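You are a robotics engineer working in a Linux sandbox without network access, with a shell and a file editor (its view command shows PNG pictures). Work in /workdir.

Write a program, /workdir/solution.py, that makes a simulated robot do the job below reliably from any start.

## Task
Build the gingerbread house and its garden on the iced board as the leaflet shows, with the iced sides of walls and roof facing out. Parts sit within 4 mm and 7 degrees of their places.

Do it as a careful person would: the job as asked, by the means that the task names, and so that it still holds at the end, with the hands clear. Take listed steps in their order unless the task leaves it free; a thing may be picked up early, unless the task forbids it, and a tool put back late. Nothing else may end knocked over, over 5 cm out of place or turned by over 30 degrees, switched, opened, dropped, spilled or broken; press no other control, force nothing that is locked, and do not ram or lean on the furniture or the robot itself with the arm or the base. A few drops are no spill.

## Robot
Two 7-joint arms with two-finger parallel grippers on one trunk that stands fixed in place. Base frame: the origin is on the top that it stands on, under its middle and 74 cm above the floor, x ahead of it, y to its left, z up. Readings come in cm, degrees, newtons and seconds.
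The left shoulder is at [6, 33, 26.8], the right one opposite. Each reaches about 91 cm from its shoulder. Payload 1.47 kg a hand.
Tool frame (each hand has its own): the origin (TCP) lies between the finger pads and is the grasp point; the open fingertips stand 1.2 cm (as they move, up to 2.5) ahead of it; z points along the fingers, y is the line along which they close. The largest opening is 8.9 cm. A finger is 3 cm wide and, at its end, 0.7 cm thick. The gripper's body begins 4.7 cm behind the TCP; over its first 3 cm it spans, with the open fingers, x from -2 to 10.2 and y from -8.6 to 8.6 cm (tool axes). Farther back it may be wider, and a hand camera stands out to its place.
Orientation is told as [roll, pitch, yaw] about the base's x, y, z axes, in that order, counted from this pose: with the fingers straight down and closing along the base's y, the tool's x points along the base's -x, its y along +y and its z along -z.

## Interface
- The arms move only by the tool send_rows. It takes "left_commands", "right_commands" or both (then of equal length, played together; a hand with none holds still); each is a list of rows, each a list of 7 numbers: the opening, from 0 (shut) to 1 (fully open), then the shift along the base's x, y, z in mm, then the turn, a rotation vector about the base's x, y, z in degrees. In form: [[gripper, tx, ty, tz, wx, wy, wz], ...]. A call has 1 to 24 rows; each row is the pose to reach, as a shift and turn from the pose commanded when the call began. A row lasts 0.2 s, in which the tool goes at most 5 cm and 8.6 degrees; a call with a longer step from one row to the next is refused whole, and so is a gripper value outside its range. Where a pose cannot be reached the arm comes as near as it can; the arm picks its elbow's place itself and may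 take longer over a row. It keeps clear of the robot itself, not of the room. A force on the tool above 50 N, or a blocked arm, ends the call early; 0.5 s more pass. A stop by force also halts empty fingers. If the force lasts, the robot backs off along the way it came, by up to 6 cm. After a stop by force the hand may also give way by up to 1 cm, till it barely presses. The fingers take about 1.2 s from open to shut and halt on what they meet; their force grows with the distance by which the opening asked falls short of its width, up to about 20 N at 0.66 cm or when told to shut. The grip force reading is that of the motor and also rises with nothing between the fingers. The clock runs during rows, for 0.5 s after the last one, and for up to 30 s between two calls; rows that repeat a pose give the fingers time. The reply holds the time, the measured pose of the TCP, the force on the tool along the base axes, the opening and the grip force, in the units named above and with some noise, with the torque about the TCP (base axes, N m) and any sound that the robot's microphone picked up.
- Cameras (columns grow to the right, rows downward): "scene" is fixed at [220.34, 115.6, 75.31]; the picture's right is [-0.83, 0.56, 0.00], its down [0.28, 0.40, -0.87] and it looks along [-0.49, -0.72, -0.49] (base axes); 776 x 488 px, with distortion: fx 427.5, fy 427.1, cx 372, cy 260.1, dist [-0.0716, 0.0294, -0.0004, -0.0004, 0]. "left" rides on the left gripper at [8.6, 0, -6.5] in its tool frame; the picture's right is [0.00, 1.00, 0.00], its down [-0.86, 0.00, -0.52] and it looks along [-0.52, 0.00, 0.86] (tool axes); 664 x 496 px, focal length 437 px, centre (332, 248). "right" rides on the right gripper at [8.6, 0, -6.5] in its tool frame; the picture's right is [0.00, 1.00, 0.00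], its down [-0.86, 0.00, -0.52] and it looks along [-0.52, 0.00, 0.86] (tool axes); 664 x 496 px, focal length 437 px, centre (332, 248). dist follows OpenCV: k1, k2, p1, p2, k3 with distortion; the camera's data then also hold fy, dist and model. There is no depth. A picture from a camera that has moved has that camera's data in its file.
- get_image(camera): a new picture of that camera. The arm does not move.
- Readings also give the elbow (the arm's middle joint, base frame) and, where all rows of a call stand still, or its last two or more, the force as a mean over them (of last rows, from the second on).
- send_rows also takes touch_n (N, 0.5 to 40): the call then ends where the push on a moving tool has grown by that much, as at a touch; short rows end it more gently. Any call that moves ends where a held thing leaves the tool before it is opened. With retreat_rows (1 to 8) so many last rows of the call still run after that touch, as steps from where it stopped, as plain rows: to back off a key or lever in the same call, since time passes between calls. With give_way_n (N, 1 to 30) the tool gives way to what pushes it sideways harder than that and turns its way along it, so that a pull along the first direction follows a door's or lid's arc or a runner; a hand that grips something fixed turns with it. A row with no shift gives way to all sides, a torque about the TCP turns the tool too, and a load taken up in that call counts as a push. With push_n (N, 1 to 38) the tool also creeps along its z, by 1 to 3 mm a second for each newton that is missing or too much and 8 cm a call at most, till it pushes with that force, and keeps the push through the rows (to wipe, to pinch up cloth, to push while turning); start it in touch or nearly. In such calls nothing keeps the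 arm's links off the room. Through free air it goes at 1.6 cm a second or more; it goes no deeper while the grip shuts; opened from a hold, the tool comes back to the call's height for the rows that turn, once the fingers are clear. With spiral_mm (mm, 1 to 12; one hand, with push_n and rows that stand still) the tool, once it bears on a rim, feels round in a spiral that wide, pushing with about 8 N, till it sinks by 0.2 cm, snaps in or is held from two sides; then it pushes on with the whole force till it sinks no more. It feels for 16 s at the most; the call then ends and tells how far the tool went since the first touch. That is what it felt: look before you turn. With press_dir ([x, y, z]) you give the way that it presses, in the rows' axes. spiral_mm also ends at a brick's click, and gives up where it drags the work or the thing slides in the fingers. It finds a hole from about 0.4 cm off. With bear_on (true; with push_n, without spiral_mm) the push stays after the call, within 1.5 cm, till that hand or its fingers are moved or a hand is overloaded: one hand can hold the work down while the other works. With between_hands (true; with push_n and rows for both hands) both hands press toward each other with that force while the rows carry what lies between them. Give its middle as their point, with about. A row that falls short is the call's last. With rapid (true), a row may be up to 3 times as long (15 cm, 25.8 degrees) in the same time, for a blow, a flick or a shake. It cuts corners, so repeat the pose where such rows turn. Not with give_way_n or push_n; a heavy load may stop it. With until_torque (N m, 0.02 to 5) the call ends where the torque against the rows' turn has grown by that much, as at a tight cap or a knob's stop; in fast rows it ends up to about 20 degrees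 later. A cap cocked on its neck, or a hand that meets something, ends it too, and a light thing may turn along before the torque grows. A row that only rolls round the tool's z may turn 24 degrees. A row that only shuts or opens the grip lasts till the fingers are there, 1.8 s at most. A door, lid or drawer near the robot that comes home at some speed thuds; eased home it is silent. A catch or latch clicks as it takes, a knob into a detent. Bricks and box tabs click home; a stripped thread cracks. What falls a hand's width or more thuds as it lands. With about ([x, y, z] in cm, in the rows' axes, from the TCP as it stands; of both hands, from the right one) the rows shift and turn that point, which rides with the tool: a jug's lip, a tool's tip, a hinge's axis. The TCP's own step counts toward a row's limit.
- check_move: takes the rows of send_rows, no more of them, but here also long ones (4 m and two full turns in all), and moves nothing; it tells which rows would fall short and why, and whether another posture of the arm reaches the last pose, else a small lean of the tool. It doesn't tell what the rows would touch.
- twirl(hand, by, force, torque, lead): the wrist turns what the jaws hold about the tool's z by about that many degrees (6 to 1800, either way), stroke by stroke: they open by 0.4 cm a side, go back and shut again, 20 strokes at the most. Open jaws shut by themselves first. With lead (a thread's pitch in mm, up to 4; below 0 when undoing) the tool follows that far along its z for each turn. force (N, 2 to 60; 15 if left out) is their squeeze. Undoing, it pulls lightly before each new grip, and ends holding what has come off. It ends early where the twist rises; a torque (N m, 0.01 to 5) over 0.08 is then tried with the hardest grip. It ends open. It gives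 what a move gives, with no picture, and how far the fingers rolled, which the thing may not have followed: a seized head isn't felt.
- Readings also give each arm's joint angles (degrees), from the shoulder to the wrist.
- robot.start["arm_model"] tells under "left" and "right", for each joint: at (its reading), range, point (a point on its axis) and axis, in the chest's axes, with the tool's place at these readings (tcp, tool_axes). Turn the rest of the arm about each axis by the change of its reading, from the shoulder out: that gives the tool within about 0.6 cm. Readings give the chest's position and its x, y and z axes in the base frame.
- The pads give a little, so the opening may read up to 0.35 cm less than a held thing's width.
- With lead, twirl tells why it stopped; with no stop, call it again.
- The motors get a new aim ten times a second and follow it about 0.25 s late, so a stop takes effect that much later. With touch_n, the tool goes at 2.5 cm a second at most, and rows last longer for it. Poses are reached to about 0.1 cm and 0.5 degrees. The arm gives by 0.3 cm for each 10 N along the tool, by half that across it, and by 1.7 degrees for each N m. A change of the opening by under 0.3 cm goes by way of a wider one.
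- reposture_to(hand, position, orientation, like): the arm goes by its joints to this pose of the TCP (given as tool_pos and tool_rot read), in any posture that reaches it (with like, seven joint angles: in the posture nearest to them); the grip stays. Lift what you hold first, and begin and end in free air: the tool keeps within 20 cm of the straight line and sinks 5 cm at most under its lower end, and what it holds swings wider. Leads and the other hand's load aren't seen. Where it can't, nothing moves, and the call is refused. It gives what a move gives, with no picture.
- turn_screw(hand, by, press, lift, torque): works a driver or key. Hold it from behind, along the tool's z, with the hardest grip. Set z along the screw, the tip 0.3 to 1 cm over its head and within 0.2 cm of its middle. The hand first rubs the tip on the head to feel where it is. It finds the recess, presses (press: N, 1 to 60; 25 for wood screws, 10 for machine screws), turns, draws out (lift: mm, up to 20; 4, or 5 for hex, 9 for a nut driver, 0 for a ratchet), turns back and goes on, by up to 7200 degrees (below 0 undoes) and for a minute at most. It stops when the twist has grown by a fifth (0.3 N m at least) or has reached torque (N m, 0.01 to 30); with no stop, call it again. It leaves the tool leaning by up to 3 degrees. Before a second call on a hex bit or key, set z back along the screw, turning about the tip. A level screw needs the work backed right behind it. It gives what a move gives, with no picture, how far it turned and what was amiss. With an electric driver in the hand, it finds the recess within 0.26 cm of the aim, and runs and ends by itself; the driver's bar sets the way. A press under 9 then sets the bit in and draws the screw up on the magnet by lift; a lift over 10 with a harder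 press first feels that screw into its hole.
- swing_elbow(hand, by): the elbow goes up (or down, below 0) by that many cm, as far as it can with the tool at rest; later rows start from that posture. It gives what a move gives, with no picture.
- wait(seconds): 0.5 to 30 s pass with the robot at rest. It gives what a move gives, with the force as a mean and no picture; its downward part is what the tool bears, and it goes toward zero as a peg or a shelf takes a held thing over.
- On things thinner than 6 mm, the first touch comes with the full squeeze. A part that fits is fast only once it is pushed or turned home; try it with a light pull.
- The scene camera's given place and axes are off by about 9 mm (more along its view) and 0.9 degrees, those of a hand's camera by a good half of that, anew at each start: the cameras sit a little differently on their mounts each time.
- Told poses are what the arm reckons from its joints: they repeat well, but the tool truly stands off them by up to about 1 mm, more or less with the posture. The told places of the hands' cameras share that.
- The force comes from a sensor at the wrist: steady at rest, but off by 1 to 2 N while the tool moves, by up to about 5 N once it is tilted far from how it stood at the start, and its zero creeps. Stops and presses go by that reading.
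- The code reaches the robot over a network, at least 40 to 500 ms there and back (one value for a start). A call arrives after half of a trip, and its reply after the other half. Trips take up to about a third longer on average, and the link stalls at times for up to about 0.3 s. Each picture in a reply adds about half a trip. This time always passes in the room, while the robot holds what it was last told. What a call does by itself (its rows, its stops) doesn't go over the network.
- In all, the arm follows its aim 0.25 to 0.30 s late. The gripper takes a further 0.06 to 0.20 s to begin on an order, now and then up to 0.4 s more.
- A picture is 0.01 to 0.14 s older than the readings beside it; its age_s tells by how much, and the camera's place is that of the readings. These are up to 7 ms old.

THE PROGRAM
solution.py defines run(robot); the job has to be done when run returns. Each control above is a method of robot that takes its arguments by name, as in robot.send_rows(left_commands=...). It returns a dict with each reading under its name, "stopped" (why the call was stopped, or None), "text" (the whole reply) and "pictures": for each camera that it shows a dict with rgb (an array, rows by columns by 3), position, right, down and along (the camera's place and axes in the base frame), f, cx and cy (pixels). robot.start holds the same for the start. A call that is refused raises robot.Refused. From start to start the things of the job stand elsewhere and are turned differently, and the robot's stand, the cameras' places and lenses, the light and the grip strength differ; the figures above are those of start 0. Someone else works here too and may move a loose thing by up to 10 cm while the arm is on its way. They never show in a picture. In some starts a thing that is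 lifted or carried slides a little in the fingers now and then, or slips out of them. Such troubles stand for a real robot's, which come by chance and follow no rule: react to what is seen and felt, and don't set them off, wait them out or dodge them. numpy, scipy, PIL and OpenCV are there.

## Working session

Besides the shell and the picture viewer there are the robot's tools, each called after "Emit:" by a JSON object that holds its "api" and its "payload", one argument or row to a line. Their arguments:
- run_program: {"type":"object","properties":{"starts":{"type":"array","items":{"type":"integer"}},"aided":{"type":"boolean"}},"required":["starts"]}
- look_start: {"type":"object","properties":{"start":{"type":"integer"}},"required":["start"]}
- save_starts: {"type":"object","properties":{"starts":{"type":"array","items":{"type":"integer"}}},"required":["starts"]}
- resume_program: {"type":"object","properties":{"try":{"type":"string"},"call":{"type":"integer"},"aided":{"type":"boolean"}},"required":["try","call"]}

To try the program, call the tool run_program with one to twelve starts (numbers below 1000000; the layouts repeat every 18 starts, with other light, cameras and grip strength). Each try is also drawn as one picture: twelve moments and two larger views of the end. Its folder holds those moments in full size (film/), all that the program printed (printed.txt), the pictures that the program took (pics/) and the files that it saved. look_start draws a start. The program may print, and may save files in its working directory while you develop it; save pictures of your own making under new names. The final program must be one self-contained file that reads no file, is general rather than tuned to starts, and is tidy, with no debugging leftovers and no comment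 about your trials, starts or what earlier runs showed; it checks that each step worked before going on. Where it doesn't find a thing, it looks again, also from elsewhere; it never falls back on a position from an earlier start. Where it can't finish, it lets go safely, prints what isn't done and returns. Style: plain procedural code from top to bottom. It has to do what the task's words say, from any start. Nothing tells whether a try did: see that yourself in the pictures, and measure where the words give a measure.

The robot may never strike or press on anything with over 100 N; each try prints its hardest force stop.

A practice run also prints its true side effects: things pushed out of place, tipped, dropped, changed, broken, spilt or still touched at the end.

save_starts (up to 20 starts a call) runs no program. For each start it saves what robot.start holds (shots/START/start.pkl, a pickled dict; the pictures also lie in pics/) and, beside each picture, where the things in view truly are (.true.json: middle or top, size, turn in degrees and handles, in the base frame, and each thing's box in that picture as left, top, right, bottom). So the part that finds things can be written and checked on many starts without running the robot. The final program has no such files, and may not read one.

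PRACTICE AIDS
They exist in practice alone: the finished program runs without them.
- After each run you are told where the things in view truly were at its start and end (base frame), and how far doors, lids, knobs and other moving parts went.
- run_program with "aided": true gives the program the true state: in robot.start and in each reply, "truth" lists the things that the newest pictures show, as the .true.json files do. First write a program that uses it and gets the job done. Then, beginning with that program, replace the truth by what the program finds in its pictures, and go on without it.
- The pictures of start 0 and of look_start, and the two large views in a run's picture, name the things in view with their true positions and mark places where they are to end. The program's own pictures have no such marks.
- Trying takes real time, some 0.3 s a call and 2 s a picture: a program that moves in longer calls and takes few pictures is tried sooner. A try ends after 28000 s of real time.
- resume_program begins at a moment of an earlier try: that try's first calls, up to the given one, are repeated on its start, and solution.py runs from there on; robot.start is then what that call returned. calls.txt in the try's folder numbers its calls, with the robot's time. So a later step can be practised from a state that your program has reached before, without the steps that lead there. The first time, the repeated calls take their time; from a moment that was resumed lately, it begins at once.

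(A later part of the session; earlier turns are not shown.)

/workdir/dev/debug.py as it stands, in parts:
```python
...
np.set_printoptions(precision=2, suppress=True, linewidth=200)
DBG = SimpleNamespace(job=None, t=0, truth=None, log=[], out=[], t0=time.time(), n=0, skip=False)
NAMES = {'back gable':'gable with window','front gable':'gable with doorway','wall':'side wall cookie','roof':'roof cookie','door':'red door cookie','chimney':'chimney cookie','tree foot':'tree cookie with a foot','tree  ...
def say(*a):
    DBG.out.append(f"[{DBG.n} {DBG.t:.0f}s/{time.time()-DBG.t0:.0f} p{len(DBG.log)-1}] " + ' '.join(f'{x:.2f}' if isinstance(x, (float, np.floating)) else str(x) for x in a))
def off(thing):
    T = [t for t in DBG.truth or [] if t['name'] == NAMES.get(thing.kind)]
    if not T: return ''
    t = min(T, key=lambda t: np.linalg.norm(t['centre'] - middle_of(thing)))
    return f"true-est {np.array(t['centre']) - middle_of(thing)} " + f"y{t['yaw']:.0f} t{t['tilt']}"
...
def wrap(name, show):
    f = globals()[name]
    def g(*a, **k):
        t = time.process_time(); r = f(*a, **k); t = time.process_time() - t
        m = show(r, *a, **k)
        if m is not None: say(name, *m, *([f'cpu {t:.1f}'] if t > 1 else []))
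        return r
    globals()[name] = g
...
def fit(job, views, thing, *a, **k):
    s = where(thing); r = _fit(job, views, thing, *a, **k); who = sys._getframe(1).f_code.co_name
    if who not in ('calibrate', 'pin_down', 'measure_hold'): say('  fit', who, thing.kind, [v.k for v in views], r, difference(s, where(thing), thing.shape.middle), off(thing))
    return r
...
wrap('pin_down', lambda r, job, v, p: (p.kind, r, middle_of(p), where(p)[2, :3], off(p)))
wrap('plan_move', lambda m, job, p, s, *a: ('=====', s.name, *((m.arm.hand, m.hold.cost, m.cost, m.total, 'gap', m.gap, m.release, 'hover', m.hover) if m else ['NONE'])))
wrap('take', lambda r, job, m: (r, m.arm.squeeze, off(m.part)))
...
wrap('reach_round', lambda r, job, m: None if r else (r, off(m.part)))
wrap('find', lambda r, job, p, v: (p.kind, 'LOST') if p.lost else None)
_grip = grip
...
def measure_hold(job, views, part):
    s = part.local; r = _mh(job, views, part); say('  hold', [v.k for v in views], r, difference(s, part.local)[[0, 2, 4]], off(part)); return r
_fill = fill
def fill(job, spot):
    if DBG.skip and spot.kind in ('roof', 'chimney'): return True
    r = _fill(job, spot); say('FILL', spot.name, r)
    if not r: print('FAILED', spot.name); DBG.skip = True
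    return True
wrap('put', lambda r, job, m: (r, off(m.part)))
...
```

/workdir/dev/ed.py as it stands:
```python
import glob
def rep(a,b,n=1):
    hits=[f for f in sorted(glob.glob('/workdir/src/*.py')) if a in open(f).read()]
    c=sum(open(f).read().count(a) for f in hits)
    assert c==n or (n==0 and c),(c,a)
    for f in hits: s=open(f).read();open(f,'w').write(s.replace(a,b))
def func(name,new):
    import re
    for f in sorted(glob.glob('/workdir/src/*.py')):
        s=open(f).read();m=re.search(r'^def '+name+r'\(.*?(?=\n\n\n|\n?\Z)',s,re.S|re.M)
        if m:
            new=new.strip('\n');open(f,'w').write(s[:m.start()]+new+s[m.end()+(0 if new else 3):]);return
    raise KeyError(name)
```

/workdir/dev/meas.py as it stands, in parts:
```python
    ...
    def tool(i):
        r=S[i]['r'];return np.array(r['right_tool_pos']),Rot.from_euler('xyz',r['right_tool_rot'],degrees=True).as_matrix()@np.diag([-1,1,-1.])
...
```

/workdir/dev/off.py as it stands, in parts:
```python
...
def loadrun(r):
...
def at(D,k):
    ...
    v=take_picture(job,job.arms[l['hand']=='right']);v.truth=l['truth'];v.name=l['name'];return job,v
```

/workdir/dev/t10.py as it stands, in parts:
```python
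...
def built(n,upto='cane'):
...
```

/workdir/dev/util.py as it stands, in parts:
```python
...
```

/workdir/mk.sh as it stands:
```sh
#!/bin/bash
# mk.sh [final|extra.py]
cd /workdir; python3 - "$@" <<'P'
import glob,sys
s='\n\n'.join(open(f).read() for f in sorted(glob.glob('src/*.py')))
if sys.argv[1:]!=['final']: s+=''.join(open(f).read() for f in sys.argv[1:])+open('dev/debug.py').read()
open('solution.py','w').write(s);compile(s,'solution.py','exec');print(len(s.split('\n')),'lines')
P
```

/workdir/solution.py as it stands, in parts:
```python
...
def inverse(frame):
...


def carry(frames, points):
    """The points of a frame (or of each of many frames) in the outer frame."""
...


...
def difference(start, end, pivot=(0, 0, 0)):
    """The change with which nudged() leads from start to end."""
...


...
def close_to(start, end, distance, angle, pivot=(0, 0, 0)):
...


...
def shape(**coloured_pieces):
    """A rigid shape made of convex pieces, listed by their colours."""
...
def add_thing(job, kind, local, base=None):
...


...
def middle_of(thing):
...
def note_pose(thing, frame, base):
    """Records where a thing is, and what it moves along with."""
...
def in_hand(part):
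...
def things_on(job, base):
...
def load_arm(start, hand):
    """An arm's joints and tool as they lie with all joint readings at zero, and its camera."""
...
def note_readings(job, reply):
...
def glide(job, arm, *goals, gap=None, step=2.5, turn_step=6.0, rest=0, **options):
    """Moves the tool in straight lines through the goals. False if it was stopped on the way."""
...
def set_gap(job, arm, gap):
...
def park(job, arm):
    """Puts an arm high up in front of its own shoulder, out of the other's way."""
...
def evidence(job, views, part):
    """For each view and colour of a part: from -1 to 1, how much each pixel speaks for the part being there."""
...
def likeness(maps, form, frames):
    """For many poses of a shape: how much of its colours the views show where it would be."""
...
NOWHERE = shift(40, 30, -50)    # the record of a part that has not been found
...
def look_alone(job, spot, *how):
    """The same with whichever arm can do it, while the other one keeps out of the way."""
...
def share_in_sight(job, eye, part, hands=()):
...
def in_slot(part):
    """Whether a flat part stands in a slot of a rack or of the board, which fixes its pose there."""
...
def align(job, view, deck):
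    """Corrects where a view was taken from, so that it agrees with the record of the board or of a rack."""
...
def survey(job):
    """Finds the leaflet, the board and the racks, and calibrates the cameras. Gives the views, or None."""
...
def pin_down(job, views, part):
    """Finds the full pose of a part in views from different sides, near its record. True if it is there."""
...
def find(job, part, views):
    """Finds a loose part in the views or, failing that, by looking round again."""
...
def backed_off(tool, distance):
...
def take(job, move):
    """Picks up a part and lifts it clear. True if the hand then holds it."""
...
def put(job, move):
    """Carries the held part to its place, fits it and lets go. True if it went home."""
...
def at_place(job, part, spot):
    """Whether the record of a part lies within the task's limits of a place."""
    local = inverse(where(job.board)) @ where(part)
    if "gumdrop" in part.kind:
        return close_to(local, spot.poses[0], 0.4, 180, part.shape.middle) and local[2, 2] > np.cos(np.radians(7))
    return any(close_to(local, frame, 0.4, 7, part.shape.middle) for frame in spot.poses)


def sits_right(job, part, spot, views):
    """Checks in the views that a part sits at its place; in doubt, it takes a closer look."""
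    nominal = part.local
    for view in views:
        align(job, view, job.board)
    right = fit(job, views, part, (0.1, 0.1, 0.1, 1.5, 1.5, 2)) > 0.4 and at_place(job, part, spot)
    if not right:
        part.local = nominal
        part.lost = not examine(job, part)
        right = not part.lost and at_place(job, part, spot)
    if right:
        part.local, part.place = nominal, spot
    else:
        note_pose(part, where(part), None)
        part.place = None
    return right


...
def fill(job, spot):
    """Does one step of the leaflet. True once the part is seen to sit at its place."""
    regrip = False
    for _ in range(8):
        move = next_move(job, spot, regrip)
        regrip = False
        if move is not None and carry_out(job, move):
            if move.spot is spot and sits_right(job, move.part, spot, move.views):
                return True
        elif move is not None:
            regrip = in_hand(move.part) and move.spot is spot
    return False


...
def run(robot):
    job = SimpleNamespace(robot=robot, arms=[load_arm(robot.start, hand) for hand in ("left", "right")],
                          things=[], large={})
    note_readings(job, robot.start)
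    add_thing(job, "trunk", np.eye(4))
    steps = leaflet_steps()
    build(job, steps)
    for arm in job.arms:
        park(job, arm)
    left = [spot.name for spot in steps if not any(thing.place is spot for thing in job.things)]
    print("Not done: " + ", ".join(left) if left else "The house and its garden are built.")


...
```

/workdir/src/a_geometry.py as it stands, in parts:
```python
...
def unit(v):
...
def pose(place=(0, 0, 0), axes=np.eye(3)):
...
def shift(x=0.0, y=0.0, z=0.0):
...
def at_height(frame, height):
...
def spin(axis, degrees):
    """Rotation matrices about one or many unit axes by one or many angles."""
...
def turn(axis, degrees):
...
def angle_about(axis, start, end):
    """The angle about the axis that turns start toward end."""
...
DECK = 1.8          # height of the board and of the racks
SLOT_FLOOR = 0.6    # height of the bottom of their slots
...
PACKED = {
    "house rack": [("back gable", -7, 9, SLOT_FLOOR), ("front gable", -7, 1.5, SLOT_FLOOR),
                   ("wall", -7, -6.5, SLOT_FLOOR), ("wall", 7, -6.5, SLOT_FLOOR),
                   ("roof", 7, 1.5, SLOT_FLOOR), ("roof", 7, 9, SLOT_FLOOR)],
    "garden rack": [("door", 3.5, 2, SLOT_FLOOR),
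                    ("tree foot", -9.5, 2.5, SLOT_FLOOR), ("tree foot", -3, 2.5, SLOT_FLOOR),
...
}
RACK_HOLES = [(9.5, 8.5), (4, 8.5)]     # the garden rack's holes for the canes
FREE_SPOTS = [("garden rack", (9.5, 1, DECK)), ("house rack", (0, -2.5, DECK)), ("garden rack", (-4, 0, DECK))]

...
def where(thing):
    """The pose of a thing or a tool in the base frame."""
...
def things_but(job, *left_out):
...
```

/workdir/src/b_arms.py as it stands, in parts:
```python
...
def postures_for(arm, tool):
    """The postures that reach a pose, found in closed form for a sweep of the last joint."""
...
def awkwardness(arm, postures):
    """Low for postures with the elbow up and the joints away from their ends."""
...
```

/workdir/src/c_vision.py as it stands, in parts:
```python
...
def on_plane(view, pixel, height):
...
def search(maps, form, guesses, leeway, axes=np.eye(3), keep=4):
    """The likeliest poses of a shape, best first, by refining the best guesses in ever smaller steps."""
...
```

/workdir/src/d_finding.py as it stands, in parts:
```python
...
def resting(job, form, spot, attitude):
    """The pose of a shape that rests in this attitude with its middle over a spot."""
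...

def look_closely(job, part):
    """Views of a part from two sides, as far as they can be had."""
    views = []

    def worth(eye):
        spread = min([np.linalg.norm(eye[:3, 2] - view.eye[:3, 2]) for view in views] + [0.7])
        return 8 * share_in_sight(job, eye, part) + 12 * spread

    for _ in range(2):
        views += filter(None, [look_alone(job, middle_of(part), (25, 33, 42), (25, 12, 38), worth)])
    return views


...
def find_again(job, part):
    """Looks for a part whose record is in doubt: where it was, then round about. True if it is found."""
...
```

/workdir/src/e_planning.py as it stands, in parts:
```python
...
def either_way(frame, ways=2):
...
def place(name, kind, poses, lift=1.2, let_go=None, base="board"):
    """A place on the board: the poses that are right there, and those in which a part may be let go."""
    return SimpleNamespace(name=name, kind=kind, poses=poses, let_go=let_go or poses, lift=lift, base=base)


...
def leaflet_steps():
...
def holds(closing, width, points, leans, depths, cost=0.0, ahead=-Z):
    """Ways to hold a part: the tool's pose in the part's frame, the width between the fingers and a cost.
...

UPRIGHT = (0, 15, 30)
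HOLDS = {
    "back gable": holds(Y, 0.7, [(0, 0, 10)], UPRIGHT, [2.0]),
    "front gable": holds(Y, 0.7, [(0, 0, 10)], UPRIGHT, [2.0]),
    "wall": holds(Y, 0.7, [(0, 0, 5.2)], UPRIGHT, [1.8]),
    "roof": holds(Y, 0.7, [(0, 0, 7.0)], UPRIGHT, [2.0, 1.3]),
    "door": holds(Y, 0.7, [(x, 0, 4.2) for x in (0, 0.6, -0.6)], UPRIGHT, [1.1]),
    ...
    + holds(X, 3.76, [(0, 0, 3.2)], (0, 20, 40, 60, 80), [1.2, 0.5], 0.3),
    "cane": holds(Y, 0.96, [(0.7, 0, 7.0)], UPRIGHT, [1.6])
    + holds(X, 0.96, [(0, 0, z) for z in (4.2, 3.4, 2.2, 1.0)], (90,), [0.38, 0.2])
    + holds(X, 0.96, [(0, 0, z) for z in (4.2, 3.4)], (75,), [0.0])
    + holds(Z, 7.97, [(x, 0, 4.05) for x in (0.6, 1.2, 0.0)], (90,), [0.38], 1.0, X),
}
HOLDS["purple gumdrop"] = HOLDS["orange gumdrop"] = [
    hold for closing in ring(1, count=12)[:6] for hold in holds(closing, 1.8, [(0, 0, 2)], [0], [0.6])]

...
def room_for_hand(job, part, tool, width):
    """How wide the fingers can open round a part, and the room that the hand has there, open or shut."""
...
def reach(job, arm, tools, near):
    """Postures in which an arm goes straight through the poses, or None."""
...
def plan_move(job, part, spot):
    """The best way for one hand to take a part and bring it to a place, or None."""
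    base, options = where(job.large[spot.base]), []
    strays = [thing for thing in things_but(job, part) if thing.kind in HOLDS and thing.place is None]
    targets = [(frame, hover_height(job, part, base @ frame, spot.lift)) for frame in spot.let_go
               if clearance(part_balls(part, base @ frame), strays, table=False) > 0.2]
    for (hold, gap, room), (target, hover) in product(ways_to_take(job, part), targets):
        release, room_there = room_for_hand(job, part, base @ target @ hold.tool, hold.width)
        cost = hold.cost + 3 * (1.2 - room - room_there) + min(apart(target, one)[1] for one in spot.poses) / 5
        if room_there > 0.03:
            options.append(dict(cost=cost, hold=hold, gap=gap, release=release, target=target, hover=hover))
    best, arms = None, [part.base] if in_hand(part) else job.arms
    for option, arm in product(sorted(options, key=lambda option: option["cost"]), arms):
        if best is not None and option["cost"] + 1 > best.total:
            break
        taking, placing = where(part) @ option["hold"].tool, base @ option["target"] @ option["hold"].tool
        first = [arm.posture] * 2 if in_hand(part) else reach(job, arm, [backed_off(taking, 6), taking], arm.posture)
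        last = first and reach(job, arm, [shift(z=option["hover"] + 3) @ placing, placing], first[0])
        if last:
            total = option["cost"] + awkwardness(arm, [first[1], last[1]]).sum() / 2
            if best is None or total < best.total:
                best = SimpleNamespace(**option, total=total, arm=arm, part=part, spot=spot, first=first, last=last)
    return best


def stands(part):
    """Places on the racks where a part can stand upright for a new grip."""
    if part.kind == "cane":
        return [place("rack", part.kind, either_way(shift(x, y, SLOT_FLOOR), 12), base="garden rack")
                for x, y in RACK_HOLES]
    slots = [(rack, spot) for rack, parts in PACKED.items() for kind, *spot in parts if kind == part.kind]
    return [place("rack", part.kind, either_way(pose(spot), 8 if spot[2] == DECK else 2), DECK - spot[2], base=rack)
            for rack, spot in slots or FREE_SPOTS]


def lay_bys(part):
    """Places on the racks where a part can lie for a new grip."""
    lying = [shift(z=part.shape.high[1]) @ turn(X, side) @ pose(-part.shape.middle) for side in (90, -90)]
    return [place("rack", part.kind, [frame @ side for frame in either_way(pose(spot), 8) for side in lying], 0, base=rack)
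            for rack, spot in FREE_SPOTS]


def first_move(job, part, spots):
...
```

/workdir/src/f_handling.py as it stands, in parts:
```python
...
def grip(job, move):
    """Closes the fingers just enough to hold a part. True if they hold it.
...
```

View /workdir/v/m.png

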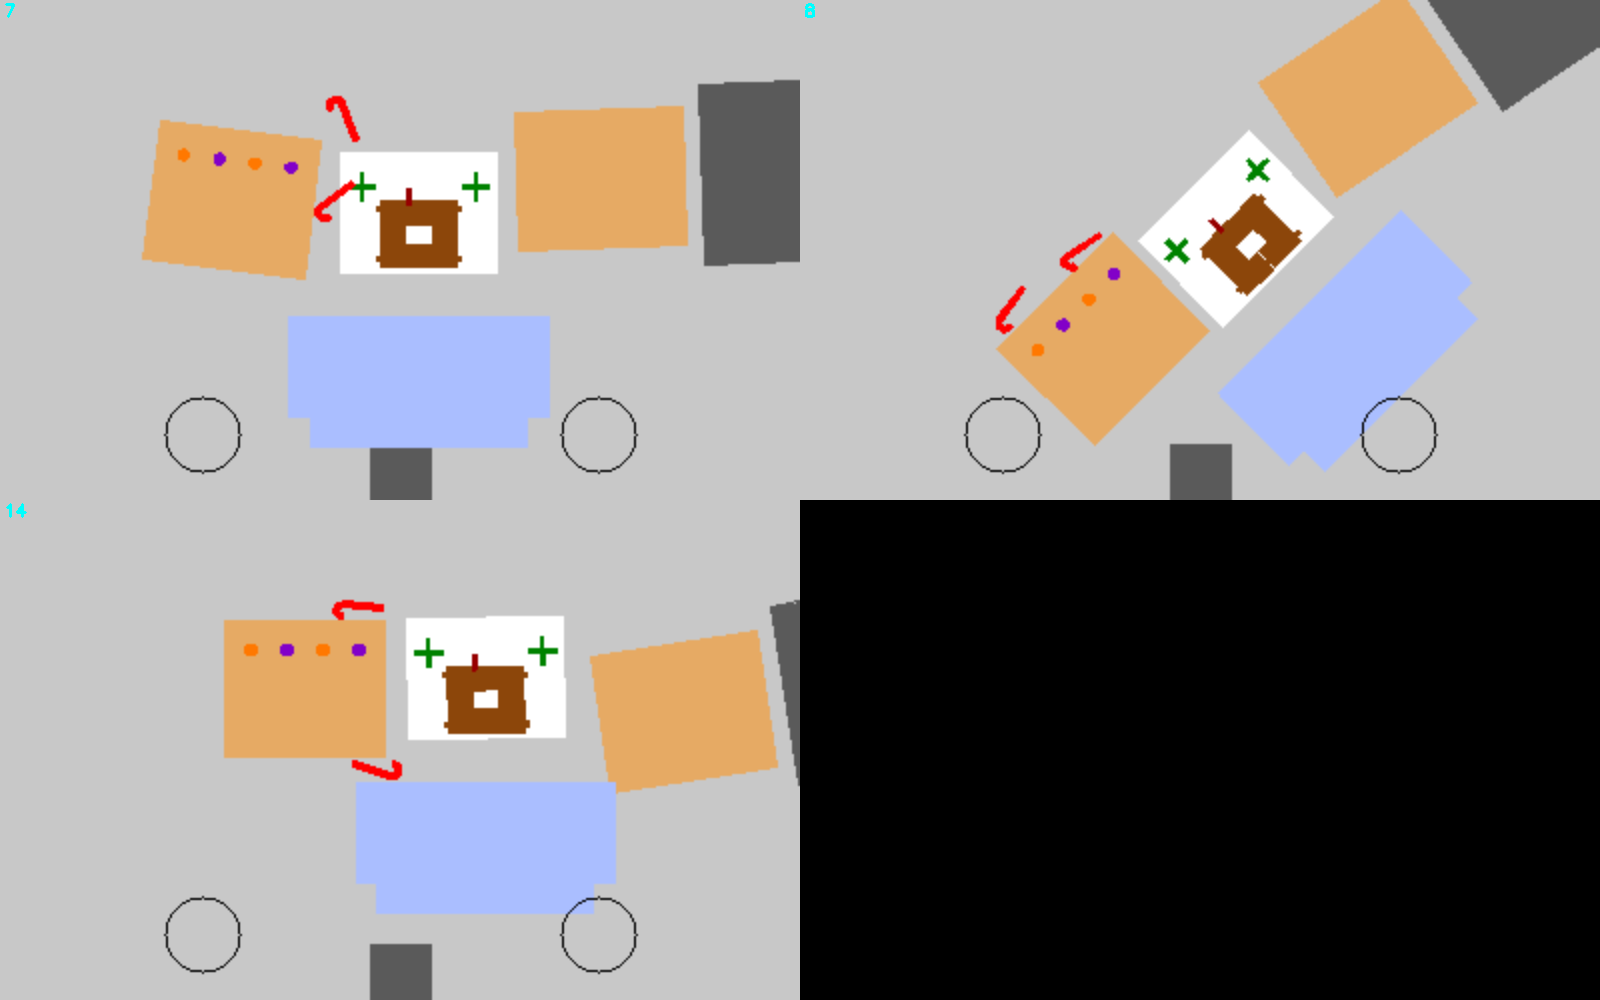

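```bash
cd /workdir && cat > /tmp/e5.py <<'EOF'
exec(open('dev/ed.py').read())
rep('''    + holds(Z, 7.97, [(x, 0, 4.05) for x in (0.6, 1.2, 0.0)], (90,), [0.38], 1.0, X),
''','''    + holds(X, 2.98, [(1.03, 0, 6.2)], (90,), [0.38], 1.0)
    + [hold for slant, width, sideways in ((12, 8.1, (0, 0.8, -0.8)), (3, 8.0, (0, 0.6, -0.6)), (21, 8.0, (0, 0.6, -0.6)))
       for hold in holds(spin(Y, slant) @ Z, width, [(0.49, 0, 4.04) + x * spin(Y, slant) @ X for x in sideways],
                         (90,), [0.38], 1.5, spin(Y, slant) @ X)],
''')
func('stands','''
def stands(part):
    """Places where a part can stand upright for a new grip."""
    if part.kind == "cane":
        return [place(None, part.kind, either_way(shift(x, y, SLOT_FLOOR), 12), base=deck) for deck, x, y in CANE_HOLES]
    slots = [(rack, spot) for rack, parts in PACKED.items() for kind, *spot in parts if kind == part.kind]
    return [place(None, part.kind, either_way(pose(spot), 8 if spot[2] == DECK else 2), DECK - spot[2], base=rack)
            for rack, spot in slots or FREE_SPOTS]
''')
rep('''place("rack", part.kind, [frame @ side''','''place(None, part.kind, [frame @ side''')
rep('''RACK_HOLES = [(9.5, 8.5), (4, 8.5)]     # the garden rack's holes for the canes
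''','''CANE_HOLES = [("garden rack", 9.5, 8.5), ("garden rack", 4, 8.5), ("board", 10.2, 5.6), ("board", -10.2, 5.6)]
''')
rep('''    strays = [thing for thing in things_but(job, part) if thing.kind in HOLDS and thing.place is None]
''','''    strays = [thing for thing in things_but(job, part) if thing.kind in HOLDS and not (thing.place and spot.name)]
''')
rep('''"""A place on the board: the poses that are right there, and those in which a part may be let go."""''','''"""The poses that are right at a place, and those in which a part may be let go. A stopover has no name."""''')
EOF
python3 /tmp/e5.py
timeout 550 python3 dev/t10.py 8 2 0 5 & timeout 550 python3 dev/t10.py 14 13 9 11 15 17 > /tmp/o2; wait; cat /tmp/o2
```

```text
14 l w8 c1.5 t4.5>g_ 19s l w1 c0.0 t3.0>g 6s r w1 c0.0 t1.6>b 0s | l w1 c0.0 t2.6>g 4s l w1 c0.0 t1.0>b 0s |
13 l w8 c2.0 t4.7>g_ 18s l w1 c0.0 t3.0>g 5s l w1 c0.0 t1.1>b 0s | l w1 c0.0 t1.1>g 4s l w1 c0.0 t0.7>b 0s |
9 l w1 c0.0 t2.8>g 6s l w1 c0.0 t1.0>b 0s | l w3 c1.0 t7.4>g 6s l w1 c0.0 t1.4>b 0s |
11 l w1 c2.0 t4.2>g_ 23s l w1 c0.0 t4.3>g 6s l w1 c0.0 t1.2>b 0s | l w1 c0.0 t3.7>g 4s l w1 c0.0 t0.6>b 0s |
15 l w1 c0.0 t3.1>g 5s l w1 c0.0 t0.7>b 0s | l w1 c0.5 t5.9>g_ 31s l w1 c0.5 t5.5>g 5s l w1 c0.0 t1.0>b 0s |
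17 l w1 c0.0 t2.2>g 5s l w1 c0.0 t1.1>b 0s | l w3 c1.0 t3.7>g 4s l w1 c0.0 t0.9>b 0s |
```

```bash
cd /workdir && cat > /tmp/t.py <<'EOF'
exec(open('dev/t10.py').read().split("\nif __name__")[0])
job=built(8);print([a.swing for a in job.arms], where(job.board)[:3,3])
c=[t for t in job.things if t.kind=='cane'][1]
for s in [s for s in leaflet_steps() if s.kind=='cane']:
    T=where(job.board)@s.poses[0];print(s.name,T[:3,3])
    for h in HOLDS['cane'][:10]:
        print('  ',h.cost,room_for_hand(job,c,T@h.tool,h.width),[reach(job,a,[shift(z=6)@T@h.tool,T@h.tool],a.posture) is not None for a in job.arms])
for s in stands(c):
    t=time.time();m=plan_move(job,c,s);print(s.base,(where(job.large[s.base])@s.poses[0])[:3,3],m and (m.arm.hand,m.total),time.time()-t)
    T=where(job.large[s.base])@s.poses[0];h=HOLDS['cane'][0];print([reach(job,a,[shift(z=6)@T@h.tool,T@h.tool],a.posture) is not None for a in job.arms])
EOF
timeout 300 python3 /tmp/t.py; timeout 200 python3 dev/t9.py 8
```

```text
[-165, 20] [40.3 -5.8  0. ]
left candy cane [ 43.55 -16.97   0.6 ]
   0.0 (2.36, np.float64(-0.7624999999999986)) [True, True]
   0.0 (2.36, 0.6) [True, True]
   0.5 (2.36, np.float64(-0.9000000000000057)) [True, True]
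   0.5 (2.36, 0.6) [True, True]
   0.5 (2.36, 0.6) [True, True]
   0.5 (2.36, 0.6) [True, True]
   1.0 (2.36, np.float64(-0.8756948160026241)) [False, False]
   1.0 (2.36, np.float64(-1.1257684556618046)) [False, False]
   1.0 (2.36, 0.6) [False, True]
   1.0 (2.36, 0.6) [False, True]
right candy cane [29.13 -2.55  0.6 ]
   0.0 (2.36, np.float64(-0.7624999999999986)) [True, True]
   0.0 (2.36, 0.6) [False, True]
   0.5 (2.36, np.float64(-0.9000000000000021)) [True, True]
   0.5 (2.36, 0.6) [True, True]
   0.5 (2.36, 0.6) [True, True]
   0.5 (2.36, 0.6) [True, True]
   1.0 (2.36, np.float64(-0.8756948160026241)) [False, False]
   1.0 (2.36, np.float64(-1.0266124967191452)) [False, False]
   1.0 (2.36, 0.6) [False, True]
   1.0 (2.36, 0.6) [False, True]
garden rack [ 9.16 16.95  0.6 ] None 0.892737865447998
[True, True]
garden rack [13.05 13.06  0.6 ] None 0.6762821674346924
[False, True]
board [29.13 -2.55  0.6 ] None 0.5411851406097412
[True, True]
board [ 43.55 -16.97   0.6 ] None 0.47997164726257324
[True, True]
8 6 bable:r0.0/0.0/0.7 waall:r0.0/0.0/1.4 waall:r0.0/0.0/0.8 frble:r0.0/0.0/0.7 dooor:r1.5/1.5/2.4 rooof:r0.0/0.2/1.1 rooof:r0.5/4.1/4.4 chney:r0.5/0.5/1.1 troot:l0.0/0.0/0.9 troot:r0.0/0.0/0.9 trtip:r0.0/1.5/2.5 trtip:r0.0/1.5/2.3 caane:NONE caane:NONE orrop:r0.0/1.2/1.8 purop:l0.0/1.2/2.1 purop:r0.0/1.2/1.9 orrop:l0.0/1.2/5.1
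```

```bash
cd /workdir && cat > /tmp/t.py <<'EOF'
exec(open('dev/t10.py').read().split("\nif __name__")[0])
job=built(8)
c=[t for t in job.things if t.kind=='cane'][1]
for s in stands(c):
  print(s.base)
  for hi in (10,11,42,43,50,51):
    h=HOLDS['cane'][hi];o=[]
    for F in s.poses:
        T=where(job.large[s.base])@F@h.tool;r=room_for_hand(job,c,T,h.width)[1]
        o.append('x' if r<0.03 else '/'.join((lambda P:'-' if not len(P) else f'{awkwardness(a,P).min():.0f}'+('!' if reach(job,a,[shift(z=6)@T,T],a.posture) else ''))(postures_for(a,T)) for a in job.arms))
    print('  ',h.width,h.cost,h.tool[2,[0,2]],round(float(angle_about(Z,X,(where(job.large[s.base])@s.poses[0]@h.tool)[:3,2]))),' '.join(o))
EOF
timeout 300 python3 /tmp/t.py; ls runs/005_start8 runs/005_start8/film
```

```text
garden rack
   0.96 0.0 [ 1. -0.] -135 x x x x x x x x x x x x
   0.96 0.0 [-1. -0.] -135 x x x x x x x x x x x x
   0.96 0.0 [ 0.97 -0.26] -135 x x 11/- 4/- 4/5 3/3 x x 2/5 x x x
   0.96 0.0 [-0.97 -0.26] -135 x x x x x x x x x x x x
   2.98 1.0 [ 1. -0.] -135 x x 3/- 4/- 4/7 3/4 x x x x x x
   2.98 1.0 [-1. -0.] -135 x x x x x x x x x x x x
garden rack
   0.96 0.0 [ 1. -0.] -135 x x x x x x x x x x x x
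   0.96 0.0 [-1. -0.] -135 x x x x x x x x x x x x
   0.96 0.0 [ 0.97 -0.26] -135 x x x 11/8 5/3 x x x 2/5 x x x
   0.96 0.0 [-0.97 -0.26] -135 x x x x x x x x x x x x
   2.98 1.0 [ 1. -0.] -135 x x x x 4/5 x x x x x x x
   2.98 1.0 [-1. -0.] -135 x x x x x x x x x x x x
board
   0.96 0.0 [ 1. -0.] -135 x x x x x x x x x x x x
   0.96 0.0 [-1. -0.] -135 x x x x x x x x x x x x
   0.96 0.0 [ 0.97 -0.26] -135 x x x x 4/3 x x x x x x x
   0.96 0.0 [-0.97 -0.26] -135 x x x x x x x x x x x x
   2.98 1.0 [ 1. -0.] -135 x x x x x x x x x x x x
   2.98 1.0 [-1. -0.] -135 x x x x x x x x x x x x
board
   0.96 0.0 [ 1. -0.] -135 x x x x x x x x x x x x
   0.96 0.0 [-1. -0.] -135 x x x x x x x x x x x x
   0.96 0.0 [ 0.97 -0.26] -135 x x x x x x x x x x x x
   0.96 0.0 [-0.97 -0.26] -135 x x x x x x x x x x x x
   2.98 1.0 [ 1. -0.] -135 x x x x x x x x x x x x
   2.98 1.0 [-1. -0.] -135 x x x x x x x x x x x x
runs/005_start8:
calls.txt
film
film.png
log.pkl
pics
printed.txt
solution.py

runs/005_start8/film:
00_0s.png
01_7s.png
02_13s.png
03_25s.png
04_31s.png
05_37s.png
06_42s.png
07_50s.png
08_57s.png
09_70s.png
10_77s.png
11_77s.png
```

```bash
cd /workdir && cat > /tmp/e6.py <<'EOF'
exec(open('dev/ed.py').read())
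import re
s=open('src/e_planning.py').read()
a=s.index('    "cane": holds(Y');b=s.index('}\nHOLDS["purple')
s=s[:a]+'    "cane": cane_holds(),\n'+s[b:]
s=s.replace('''UPRIGHT = (0, 15, 30)
''','''def cane_holds():
    """By the flat of the hook, across the shaft with the fingers' ends or corners, across the hook, or end to end."""
    result = holds(Y, 0.96, [(0.7, 0, 7.0)], UPRIGHT, [1.6]) + holds(X, 2.98, [(1.03, 0, 6.2)], [90], [0.38], 1.0)
    for lean, heights, cost in ((90, (4.2, 3.2, 2.1, 1.0), 0), (75, (4.2, 3.2), 0.2), (60, (3.8, 2.6), 0.6),
                                (45, (3.2, 2.0), 1.0)):
        depth = (0.38 - 1.5 * np.cos(np.radians(lean))) / np.sin(np.radians(lean))
        result += holds(X, 0.96, [(0, 0, z) for z in heights], [lean], [depth], cost)
    for slant, width in ((12, 8.1), (3, 8.0), (21, 8.0)):
        across, _, along = spin(Y, slant).T
        result += holds(along, width, [(0.49, 0, 4.04) + x * across for x in (0, 0.7, -0.7)], [90], [0.38], 1.5, across)
    return result


UPRIGHT = (0, 15, 30)
''')
open('src/e_planning.py','w').write(s)
EOF
python3 /tmp/e6.py
timeout 550 python3 dev/t10.py 0 1 2 3 4 5 6 8 & timeout 550 python3 dev/t10.py 9 10 11 12 13 14 15 16 17 > /tmp/o2; wait; cat /tmp/o2
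```

```text
0 l w1 c1.0 t5.3>g 10s l w1 c0.0 t1.7>b 0s | l w1 c0.6 t3.4>g 12s l w1 c0.5 t3.6>b 0s |
1 l w1 c0.6 t3.5>g 10s l w1 c0.0 t1.6>b 0s | l w1 c0.6 t2.9>g 10s l w1 c0.0 t1.9>b 0s |
2 l w8 c1.5 t4.0>g_ 32s l w1 c0.2 t3.5>g 9s l w1 c0.0 t0.8>b 0s | l w1 c0.2 t3.5>g 9s l w1 c0.0 t1.0>b 0s |
3 l w1 c0.2 t1.4>g 8s l w1 c0.0 t0.7>b 0s | l w1 c0.6 t1.6>g 10s l w1 c0.5 t2.0>b 0s |
4 l w1 c0.6 t1.8>g 9s l w1 c0.0 t1.3>b 0s | l w1 c0.2 t2.4>g 9s l w1 c0.0 t1.1>b 0s |
5 l w1 c0.5 t6.5>g_ 56s l w1 c0.2 t3.3>g 10s l w1 c0.0 t0.7>b 0s | l w1 c0.2 t1.5>g 9s l w1 c0.0 t1.1>b 0s |
6 l w1 c0.6 t1.5>g 8s l w1 c0.5 t1.5>b 0s | l w1 c0.6 t1.7>g 9s l w1 c0.5 t1.4>b 0s |
8 l w8 c2.5 t8.4>g_ 87s l w1 c1.0 t3.8>g 10s r w1 c0.0 t1.3>b 0s | l w1 c0.0 t7.1>g_ 80s r w1 c0.6 t3.4>g 11s r w1 c0.0 t1.6>b 0s |
9 l w1 c0.6 t1.7>g 9s l w1 c0.0 t1.2>b 0s | l w3 c1.0 t7.4>g 10s l w1 c0.0 t1.4>b 0s |
10 l w1 c0.7 t2.4>g 8s l w1 c0.0 t0.7>b 0s | l w1 c0.2 t3.7>g 10s l w1 c0.0 t1.1>b 0s |
11 l w1 c1.5 t4.3>g_ 34s l w1 c0.6 t3.0>g 9s l w1 c0.0 t1.8>b 0s | l w1 c0.6 t2.8>b 0s |
12 l w1 c0.2 t1.4>g 10s l w1 c0.0 t0.7>b 0s | l w1 c0.6 t1.7>g 9s l w1 c0.5 t2.0>b 0s |
13 l w8 c2.0 t4.9>g_ 32s l w1 c0.6 t4.9>g 10s l w1 c0.0 t1.6>b 0s | l w1 c0.6 t2.1>b 0s |
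14 l w8 c1.5 t4.5>g_ 33s l w1 c0.2 t3.2>g 11s r w1 c0.0 t1.6>b 0s | l w1 c0.2 t2.8>g 9s l w1 c0.0 t1.0>b 0s |
15 l w1 c0.6 t1.8>g 9s l w1 c0.0 t1.2>b 0s | l w1 c0.0 t5.9>g_ 44s l w1 c1.0 t4.8>g 10s l w1 c0.0 t1.3>b 0s |
16 l w1 c0.6 t1.5>g 8s l w1 c0.5 t2.0>b 0s | l w1 c0.2 t1.4>g 7s l w1 c0.0 t0.7>b 0s |
17 l w1 c0.6 t2.0>g 9s l w1 c0.0 t1.5>b 0s | l w1 c0.7 t3.5>g 8s l w1 c0.0 t0.9>b 0s |
```

```bash
cd /workdir && cat > src/g_job.py <<'EOF'
# ---------------------------------------------------------------- the job

def carry_out(job, move):
    return (in_hand(move.part) or take(job, move)) and put(job, move)


def at_place(job, part, spot):
    """Whether the record of a part lies within the task's limits of a place."""
    local = inverse(where(job.board)) @ where(part)
    if "gumdrop" in part.kind:
        return close_to(local, spot.poses[0], 0.4, 180, part.shape.middle) and local[2, 2] > np.cos(np.radians(7))
    return any(close_to(local, frame, 0.4, 7, part.shape.middle) for frame in spot.poses)


def seen_at(job, part, spot, views):
    known = part.local
    for view in views:
        align(job, view, job.board)
    right = fit(job, views, part, (0.1, 0.1, 0.1, 1.5, 1.5, 2)).share > 0.4 and at_place(job, part, spot)
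    part.local = known
    return right


def sits_right(job, part, spot, views):
    """Checks in the views that a part sits at its place; in doubt, it takes a closer look."""
    known, right = part.local, seen_at(job, part, spot, views)
    if not right:
        views = look_closely(job, part) or views
        right = seen_at(job, part, spot, views)
    if not right:
        present = likeness(evidence(job, views, part), part.shape, where(part)[None])[0] > -0.05
        found = pin_down(job, views, part)
        right = at_place(job, part, spot) if found else present
        part.lost = not (found or present)
    if right:
        part.local, part.place = known, spot
    else:
        note_pose(part, where(part), None)
        part.place = None
    return right


def next_move(job, parts, goals):
    """The next move toward bringing one of the parts to one of the goals, or None."""
    for part in parts:
        part.lost = part.lost and not find_again(job, part)
        if part.lost:
            return None
    parts = [part for part in parts if in_hand(part)] or [part for part in parts if not in_slot(part)] or parts
    return next(filter(None, (plan(job, part, goals) for plan in (first_move, plan_way) for part in parts)), None)


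def fill(job, spot):
    """Does one step of the leaflet. True once the part is seen to sit at its place."""
    parts = [part for part in job.things if part.kind == spot.kind and part.place is None]
    goals, stuck = [spot], False
    for _ in range(10):
        move = next_move(job, parts, goals)
        if move is None and stuck:
            break
        goals, stuck = [spot], move is None
        if stuck:
            for part in parts:
                part.lost = not any(map(in_hand, parts))
        elif carry_out(job, move):
            if move.spot is spot and sits_right(job, move.part, spot, move.views):
                return True
        elif in_hand(move.part):
            goals = lay_bys(move.part) if spot.kind == "cane" else stands(move.part)
    return False


def filled(job, spot):
    return any(thing.place is spot for thing in job.things)


def clear_off_board(job, part):
    """Takes a stray part off the board."""
    for _ in range(4):
        corners = carry(inverse(where(job.board)) @ where(part), part.shape.corners)
        if not in_hand(part) and not (np.abs(corners) < (12.5, 9.5, 15)).all(1).any():
            return
        move = next_move(job, [part], lay_bys(part) if part.kind == "cane" else stands(part))
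        if move is None:
            return
        carry_out(job, move)


def inspect(job):
    """Looks over the finished work, and takes each part that has left its place off the list."""
    views = look_closely(job, job.board, (40, 48))
    for view in views:
        align(job, view, job.board)
    for part in things_on(job, job.board):
        seen = agreement(job, views, [part], 4)
        if seen.sought >= 30 and seen.share < 0.3:
            sits_right(job, part, part.place, views)


def build(job, steps):
    views = survey(job) or survey(job)
    if views is None:
        return
    loose = [add_thing(job, kind, NOWHERE) for kind in ("chimney", "cane", "cane")]
    for part in loose:
        part.lost = not find(job, part, views)
    for part in loose:
        clear_off_board(job, part)
    for _ in range(2):
        if not all(filled(job, spot) or fill(job, spot) for spot in steps):
            return
        inspect(job)
        if all(filled(job, spot) for spot in steps):
            return


def set_down(job, part):
    """Leaves a held part on a rack."""
    arm, move = part.base, first_move(job, part, lay_bys(part) + stands(part))
    if move is None or not put(job, move):
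        glide(job, arm, at_height(where(arm), 2.5), step=0.3, touch_n=2)
        set_gap(job, arm, arm.held_width + 0.9)
        glide(job, arm, backed_off(where(arm), 7), step=0.5)


def run(robot):
    job = SimpleNamespace(robot=robot, arms=[load_arm(robot.start, hand) for hand in ("left", "right")],
                          things=[], large={})
    note_readings(job, robot.start)
    add_thing(job, "trunk", np.eye(4))
    steps = leaflet_steps()
    build(job, steps)
    for part in filter(in_hand, job.things):
        set_down(job, part)
    for arm in job.arms:
        park(job, arm)
    left = [spot.name for spot in steps if not filled(job, spot)]
    print("Not done: " + ", ".join(left) if left else "The house and its garden are built.")
EOF
cat > /tmp/e7.py <<'EOF'
exec(open('dev/ed.py').read())
func('look_closely','''
def look_closely(job, thing, distances=(25, 33, 42)):
    """Views of a thing from two sides, as far as they can be had."""
    views = []

    def worth(eye):
        spread = min([np.linalg.norm(eye[:3, 2] - view.eye[:3, 2]) for view in views] + [0.7])
        return 8 * share_in_sight(job, eye, thing) + 12 * spread

    for _ in range(2):
        views += filter(None, [look_alone(job, middle_of(thing), distances, (25, 12, 38), worth)])
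    return views
''')
s=open('dev/debug.py').read()
s=s.replace("[v.k for v in views], r, difference(s, where(thing)","[v.k for v in views], f'{r.count:.0f}/{r.sought}', difference(s, where(thing)")
s=s.replace("""wrap('plan_move', lambda m, job, p, s, *a: ('=====', s.name, *((m.arm.hand, m.hold.cost,""","""wrap('next_move', lambda m, job, p, s, *a: ('=====', s[0].name, *((m.spot.name or m.spot.base + str(m.spot.lift), m.arm.hand, 'w', m.hold.width, m.hold.cost,""")
s=s.replace("wrap('find', lambda r, job, p, v: (p.kind, 'LOST') if p.lost else None)","""wrap('find', lambda r, job, p, v: (p.kind, 'LOST') if not r else None)
wrap('find_again', lambda r, job, p: (p.kind, r, off(p)))
wrap('line_up', lambda r, job, p, t: (difference(t @ p.local, where(p))[:2] * 100,))
wrap('inspect', lambda r, job: ())
wrap('holding', lambda r, job, a: None if r else (r, a.gap, a.squeeze))
_ag = agreement
def agreement(job, views, things, *a):
    r = _ag(job, views, things, *a); who = sys._getframe(1).f_code.co_name
    if who != 'fit': say('  agree', who, things[0].kind, [v.k for v in views], f'{r.count:.0f}/{r.sought}')
    return r""")
s=s.replace("say('  hold', [v.k for v in views], r, difference(s, part.local)[[0, 2, 4]], off(part))","r = [_ag(job, [v], [part]) for v in views]; say('  hold', [v.k for v in views], *[f'{x.count:.0f}/{x.sought}' for x in r], difference(s, part.local)[[0, 2, 4]], off(part))")
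s=s.replace("""    if DBG.skip and spot.kind in ('roof', 'chimney'): return True
""","""    if DBG.skip and spot.kind in ('roof', 'chimney') or spot.name in DBG.failed: return True
""").replace("DBG.skip = True\n","DBG.skip = True; DBG.failed.append(spot.name)\n").replace("skip=False)","skip=False, failed=[])")
open('dev/debug.py','w').write(s)
EOF
python3 /tmp/e7.py; ./mk.sh; python3 -m pyflakes solution.py 2>&1 | head; cat dev/t12.py; cat dev/state.py
```

```text
1916 lines
python3.13: No module named pyflakes
exec(open('dev/off.py').read())
ims=[];ms=[];lab=[]
for a in sys.argv[1:]:
    r,ks=a.split(':');D=loadrun(r)
    for k in map(int,ks.split(',')):
        job,v=at(D,k);p=([t for t in job.things if in_hand(t)]+[t for t in job.things if t.kind=='cane' and t.base is not None])[0]
        q=np.clip(project(v,middle_of(p)).astype(int),65,(664-65,496-65));c=lambda im:cv2.resize(im[q[1]-65:q[1]+65,q[0]-65:q[0]+65],None,fx=2,fy=2,interpolation=cv2.INTER_CUBIC)
        ims.append(np.vstack([c(v.rgb.astype(np.uint8)),c(np.dstack([np.uint8(colour_map(v,'spiral')*255)]*3))]));lab.append(f'{r[-2:]}:{k}')
mont(ims,cols=6,scale=1,labels=lab)
# state.py run picture -> v/state.py : literal job state for resumed runs
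import pickle,sys,glob,base64,zlib
D=pickle.load(open((glob.glob(f'runs/{sys.argv[1]}/log.pkl')+glob.glob(f'runs/{sys.argv[1]}*/log.pkl'))[0],'rb'));l=D['log'][int(sys.argv[2])]
print('call',l['n'])
open('v/state.py','w').write(f'''
import pickle,base64,zlib
def restored(robot):
    st=pickle.loads(zlib.decompress(base64.b64decode({base64.b64encode(zlib.compress(pickle.dumps(l['state'])))!r})))
    job=SimpleNamespace(robot=robot,arms=[SimpleNamespace(**a) for a in st['arms']],things=[],large={{}})
    for k,l,b,p,lost in st['things']:
        t=add_thing(job,k,l.copy());t.lost=lost
        if p: t.place=[s for s in leaflet_steps() if s.name==p][0]
        if k in PATTERNS: job.large[k]=t
    for t,(k,l,b,p,lost) in zip(job.things,st['things']): t.base=None if b is None else job.arms[b=='right'] if isinstance(b,str) else job.things[b]
    job.board=job.large.get('board');note_readings(job,robot.wait(seconds=0.5));return job
''')
```

```bash
cd /workdir && cat > dev/t15.py <<'EOF'
# replay pin_down calls of a run
exec(open('dev/off.py').read())
import re
NAMES={'chimney':'chimney cookie','cane':'candy cane'}
for r in sys.argv[1:]:
    D=loadrun(r);n=0
    for l in open(f'runs/{r}/log.txt'):
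        m=re.search(r' p(\d+)\] pin_down (cane|chimney) (\w+)',l)
        if not m: continue
        n+=1
        if n>4: break
        k=int(m[1]);job,v=at(D,k);_,u=at(D,k-1)
        c=on_plane(v,v.centre,1)
        p=min([t for t in job.things if t.kind==m[2]],key=lambda t:np.linalg.norm(middle_of(t)-c))
        t=time.time();ok=pin_down(job,[u,v],p);a=agreement(job,[u,v],[p]);lk=likeness(evidence(job,[u,v],p),p.shape,where(p)[None])[0]
        T=[x for x in v.truth if x['name']==NAMES[m[2]]]
        d=min([np.array(x['centre'])-middle_of(p) for x in T],key=np.linalg.norm) if T else None
        print(r,k,m[2],'was',m[3],'now',ok,f'{a.share:.2f} {lk:.2f}',d,where(p)[2,:3],round(time.time()-t))
EOF
timeout 550 python3 dev/t15.py 018_start1 018_start4 018_start5 & timeout 550 python3 dev/t15.py 018_start9 018_start12 018_start13 > /tmp/o2; wait; cat /tmp/o2
```

```text
018_start1 16 chimney was True now True 0.85 0.60 [ 0.01 -0.07  0.02] [ 0. -0.  1.] 1
018_start1 18 cane was True now True 0.76 1.04 [ 0.03 -0.03 -0.01] [-0.  1. -0.] 2
018_start1 20 cane was True now True 0.75 1.08 [-0.07 -0.08  0.  ] [-0.  1. -0.] 1
018_start1 291 cane was True now True 0.81 0.55 [-0.03 -0.05 -0.03] [-0.07 -0.03  1.  ] 1
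018_start4 16 chimney was True now True 0.81 0.54 [ 0.06 -0.03  0.03] [ 0. -0.  1.] 1
018_start4 18 cane was True now True 0.74 1.07 [-0.    0.06 -0.02] [-0.  1. -0.] 2
018_start4 20 cane was True now True 0.72 1.05 [0.13 0.04 0.  ] [-0.  1.  0.] 2
018_start4 182 cane was False now False 0.00 -0.58 [ 31.4  -12.51   6.85] [-0.56 -0.15  0.82] 1
018_start5 16 chimney was True now True 0.88 0.58 [0.03 0.08 0.06] [-0. -0.  1.] 1
018_start5 18 cane was True now True 0.77 1.08 [0.01 0.12 0.02] [0. 1. 0.] 1
018_start5 20 cane was True now True 0.76 1.09 [ 0.12 -0.01 -0.24] [ 0.18  0.98 -0.03] 1
018_start9 16 chimney was True now True 0.90 0.58 [ 0.03 -0.1   0.06] [-0. -0.  1.] 1
018_start9 18 cane was True now True 0.76 1.03 [-0.09 -0.06  0.01] [0. 1. 0.] 1
018_start9 20 cane was True now True 0.76 1.09 [ 0.02 -0.1  -0.  ] [-0.  1.  0.] 1
018_start9 169 cane was False now False 0.00 -0.18 [-6.17 -0.47 -4.25] [ 0.26  0.09 -0.96] 1
018_start12 16 chimney was True now True 0.75 0.55 [-0.02 -0.11  0.04] [-0.  0.  1.] 1
018_start12 18 cane was True now True 0.63 1.08 [-0.02 -0.18 -0.01] [-0.  1. -0.] 2
018_start12 20 cane was False now False 0.42 0.57 [ 1.69 57.88 -0.02] [-0.95 -0.32  0.  ] 1
018_start12 22 cane was True now True 0.64 1.03 [-0.1  -0.07  0.02] [ 0. -1.  0.] 1
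018_start13 16 chimney was True now True 0.83 0.58 [0.12 0.06 0.05] [-0. -0.  1.] 1
018_start13 18 cane was True now True 0.75 1.09 [0.04 0.05 0.02] [0. 1. 0.] 2
018_start13 20 cane was True now True 0.74 1.06 [0.24 0.16 0.03] [ 0.  1. -0.] 2
```

```bash
cd /workdir && cat > /tmp/e8.py <<'EOF'
exec(open('dev/ed.py').read())
func('settle','''
def settle(job, views, part):
    """Makes the record of a part exactly level, unless the views agree clearly better with a tilt."""
    frame, form, tilted = where(part), part.shape, agreement(job, views, [part], 2.5)
    up = frame[:3, :3] @ np.round(frame[2, :3] * 0.6)
    if up[2] > 0.95:
        righting = turn(unit(np.cross(up, Z)), np.degrees(np.arccos(min(up[2], 1))))
        note_pose(part, resting(job, form, middle_of(part), righting @ pose(axes=frame[:3, :3])), part.base)
        fit(job, views, part, (0.3, 0.3, 0.01, 0.05, 0.05, 5), (6, 4, 3))
        nearly = close_to(frame, where(part), 0.3, 5, form.middle)
        if not nearly and agreement(job, views, [part], 2.5).count < 0.88 * tilted.count:
            note_pose(part, frame, part.base)
''')
EOF
python3 /tmp/e8.py; python3 dev/t15.py 018_start5 018_start1; ./mk.sh
```

```text
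018_start5 16 chimney was True now True 0.88 0.58 [0.03 0.08 0.06] [-0. -0.  1.] 1
018_start5 18 cane was True now True 0.77 1.08 [0.01 0.12 0.02] [0. 1. 0.] 2
018_start5 20 cane was True now True 0.75 1.09 [ 0.15 -0.01 -0.01] [-0.  1. -0.] 2
018_start1 16 chimney was True now True 0.85 0.60 [ 0.01 -0.07  0.02] [ 0. -0.  1.] 1
018_start1 18 cane was True now True 0.76 1.04 [ 0.03 -0.03 -0.01] [-0.  1. -0.] 2
018_start1 20 cane was True now True 0.74 1.08 [-0.07 -0.08  0.  ] [-0.  1. -0.] 1
018_start1 291 cane was True now True 0.81 0.55 [-0.03 -0.05 -0.03] [-0.07 -0.03  1.  ] 1
1918 lines
```

```bash
cd /workdir && cat > dev/lint.py <<'EOF'
import ast,builtins,symtable,sys,re
src=open('solution.py').read();top=symtable.symtable(src,'s','exec')
defs={s.get_name() for s in top.get_symbols() if s.is_assigned() or s.is_imported()};used=set()
def walk(t):
    for s in t.get_symbols():
        if s.is_referenced() and (s.is_global() or t is top):
            used.add(s.get_name())
            if s.get_name() not in defs and not hasattr(builtins,s.get_name()): print('undefined',t.get_name(),s.get_name())
    for c in t.get_children(): walk(c)
walk(top);print('unused',sorted(defs-used))
tree=ast.parse(src);F={}
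for n in tree.body:
    if isinstance(n,ast.FunctionDef): F.setdefault(n.name,n)
for n in ast.walk(tree):
    if isinstance(n,ast.Call) and isinstance(n.func,ast.Name) and n.func.id in F and not any(isinstance(a,ast.Starred) for a in n.args):
        a=F[n.func.id].args;k=len(n.args)+len([w for w in n.keywords if w.arg in [x.arg for x in a.args]])
        if k<len(a.args)-len(a.defaults) or (len(n.args)>len(a.args) and not a.vararg): print('args',n.lineno,n.func.id)
for f in F.values():
    st={n.id for n in ast.walk(f) if isinstance(n,ast.Name) and isinstance(n.ctx,ast.Store)}|{a.arg for a in f.args.args}
    ld={n.id for n in ast.walk(f) if isinstance(n,ast.Name) and isinstance(n.ctx,ast.Load)}
    if st-ld-{'_'}: print('unused local',f.name,st-ld-{'_'})
print('long',[i+1 for i,l in enumerate(src.split('# ======== debug')[0].split('\n')) if len(l)>120])
EOF
python3 dev/lint.py
```

```text
unused []
unused local raised {'job'}
long [412, 1461, 1592]
```

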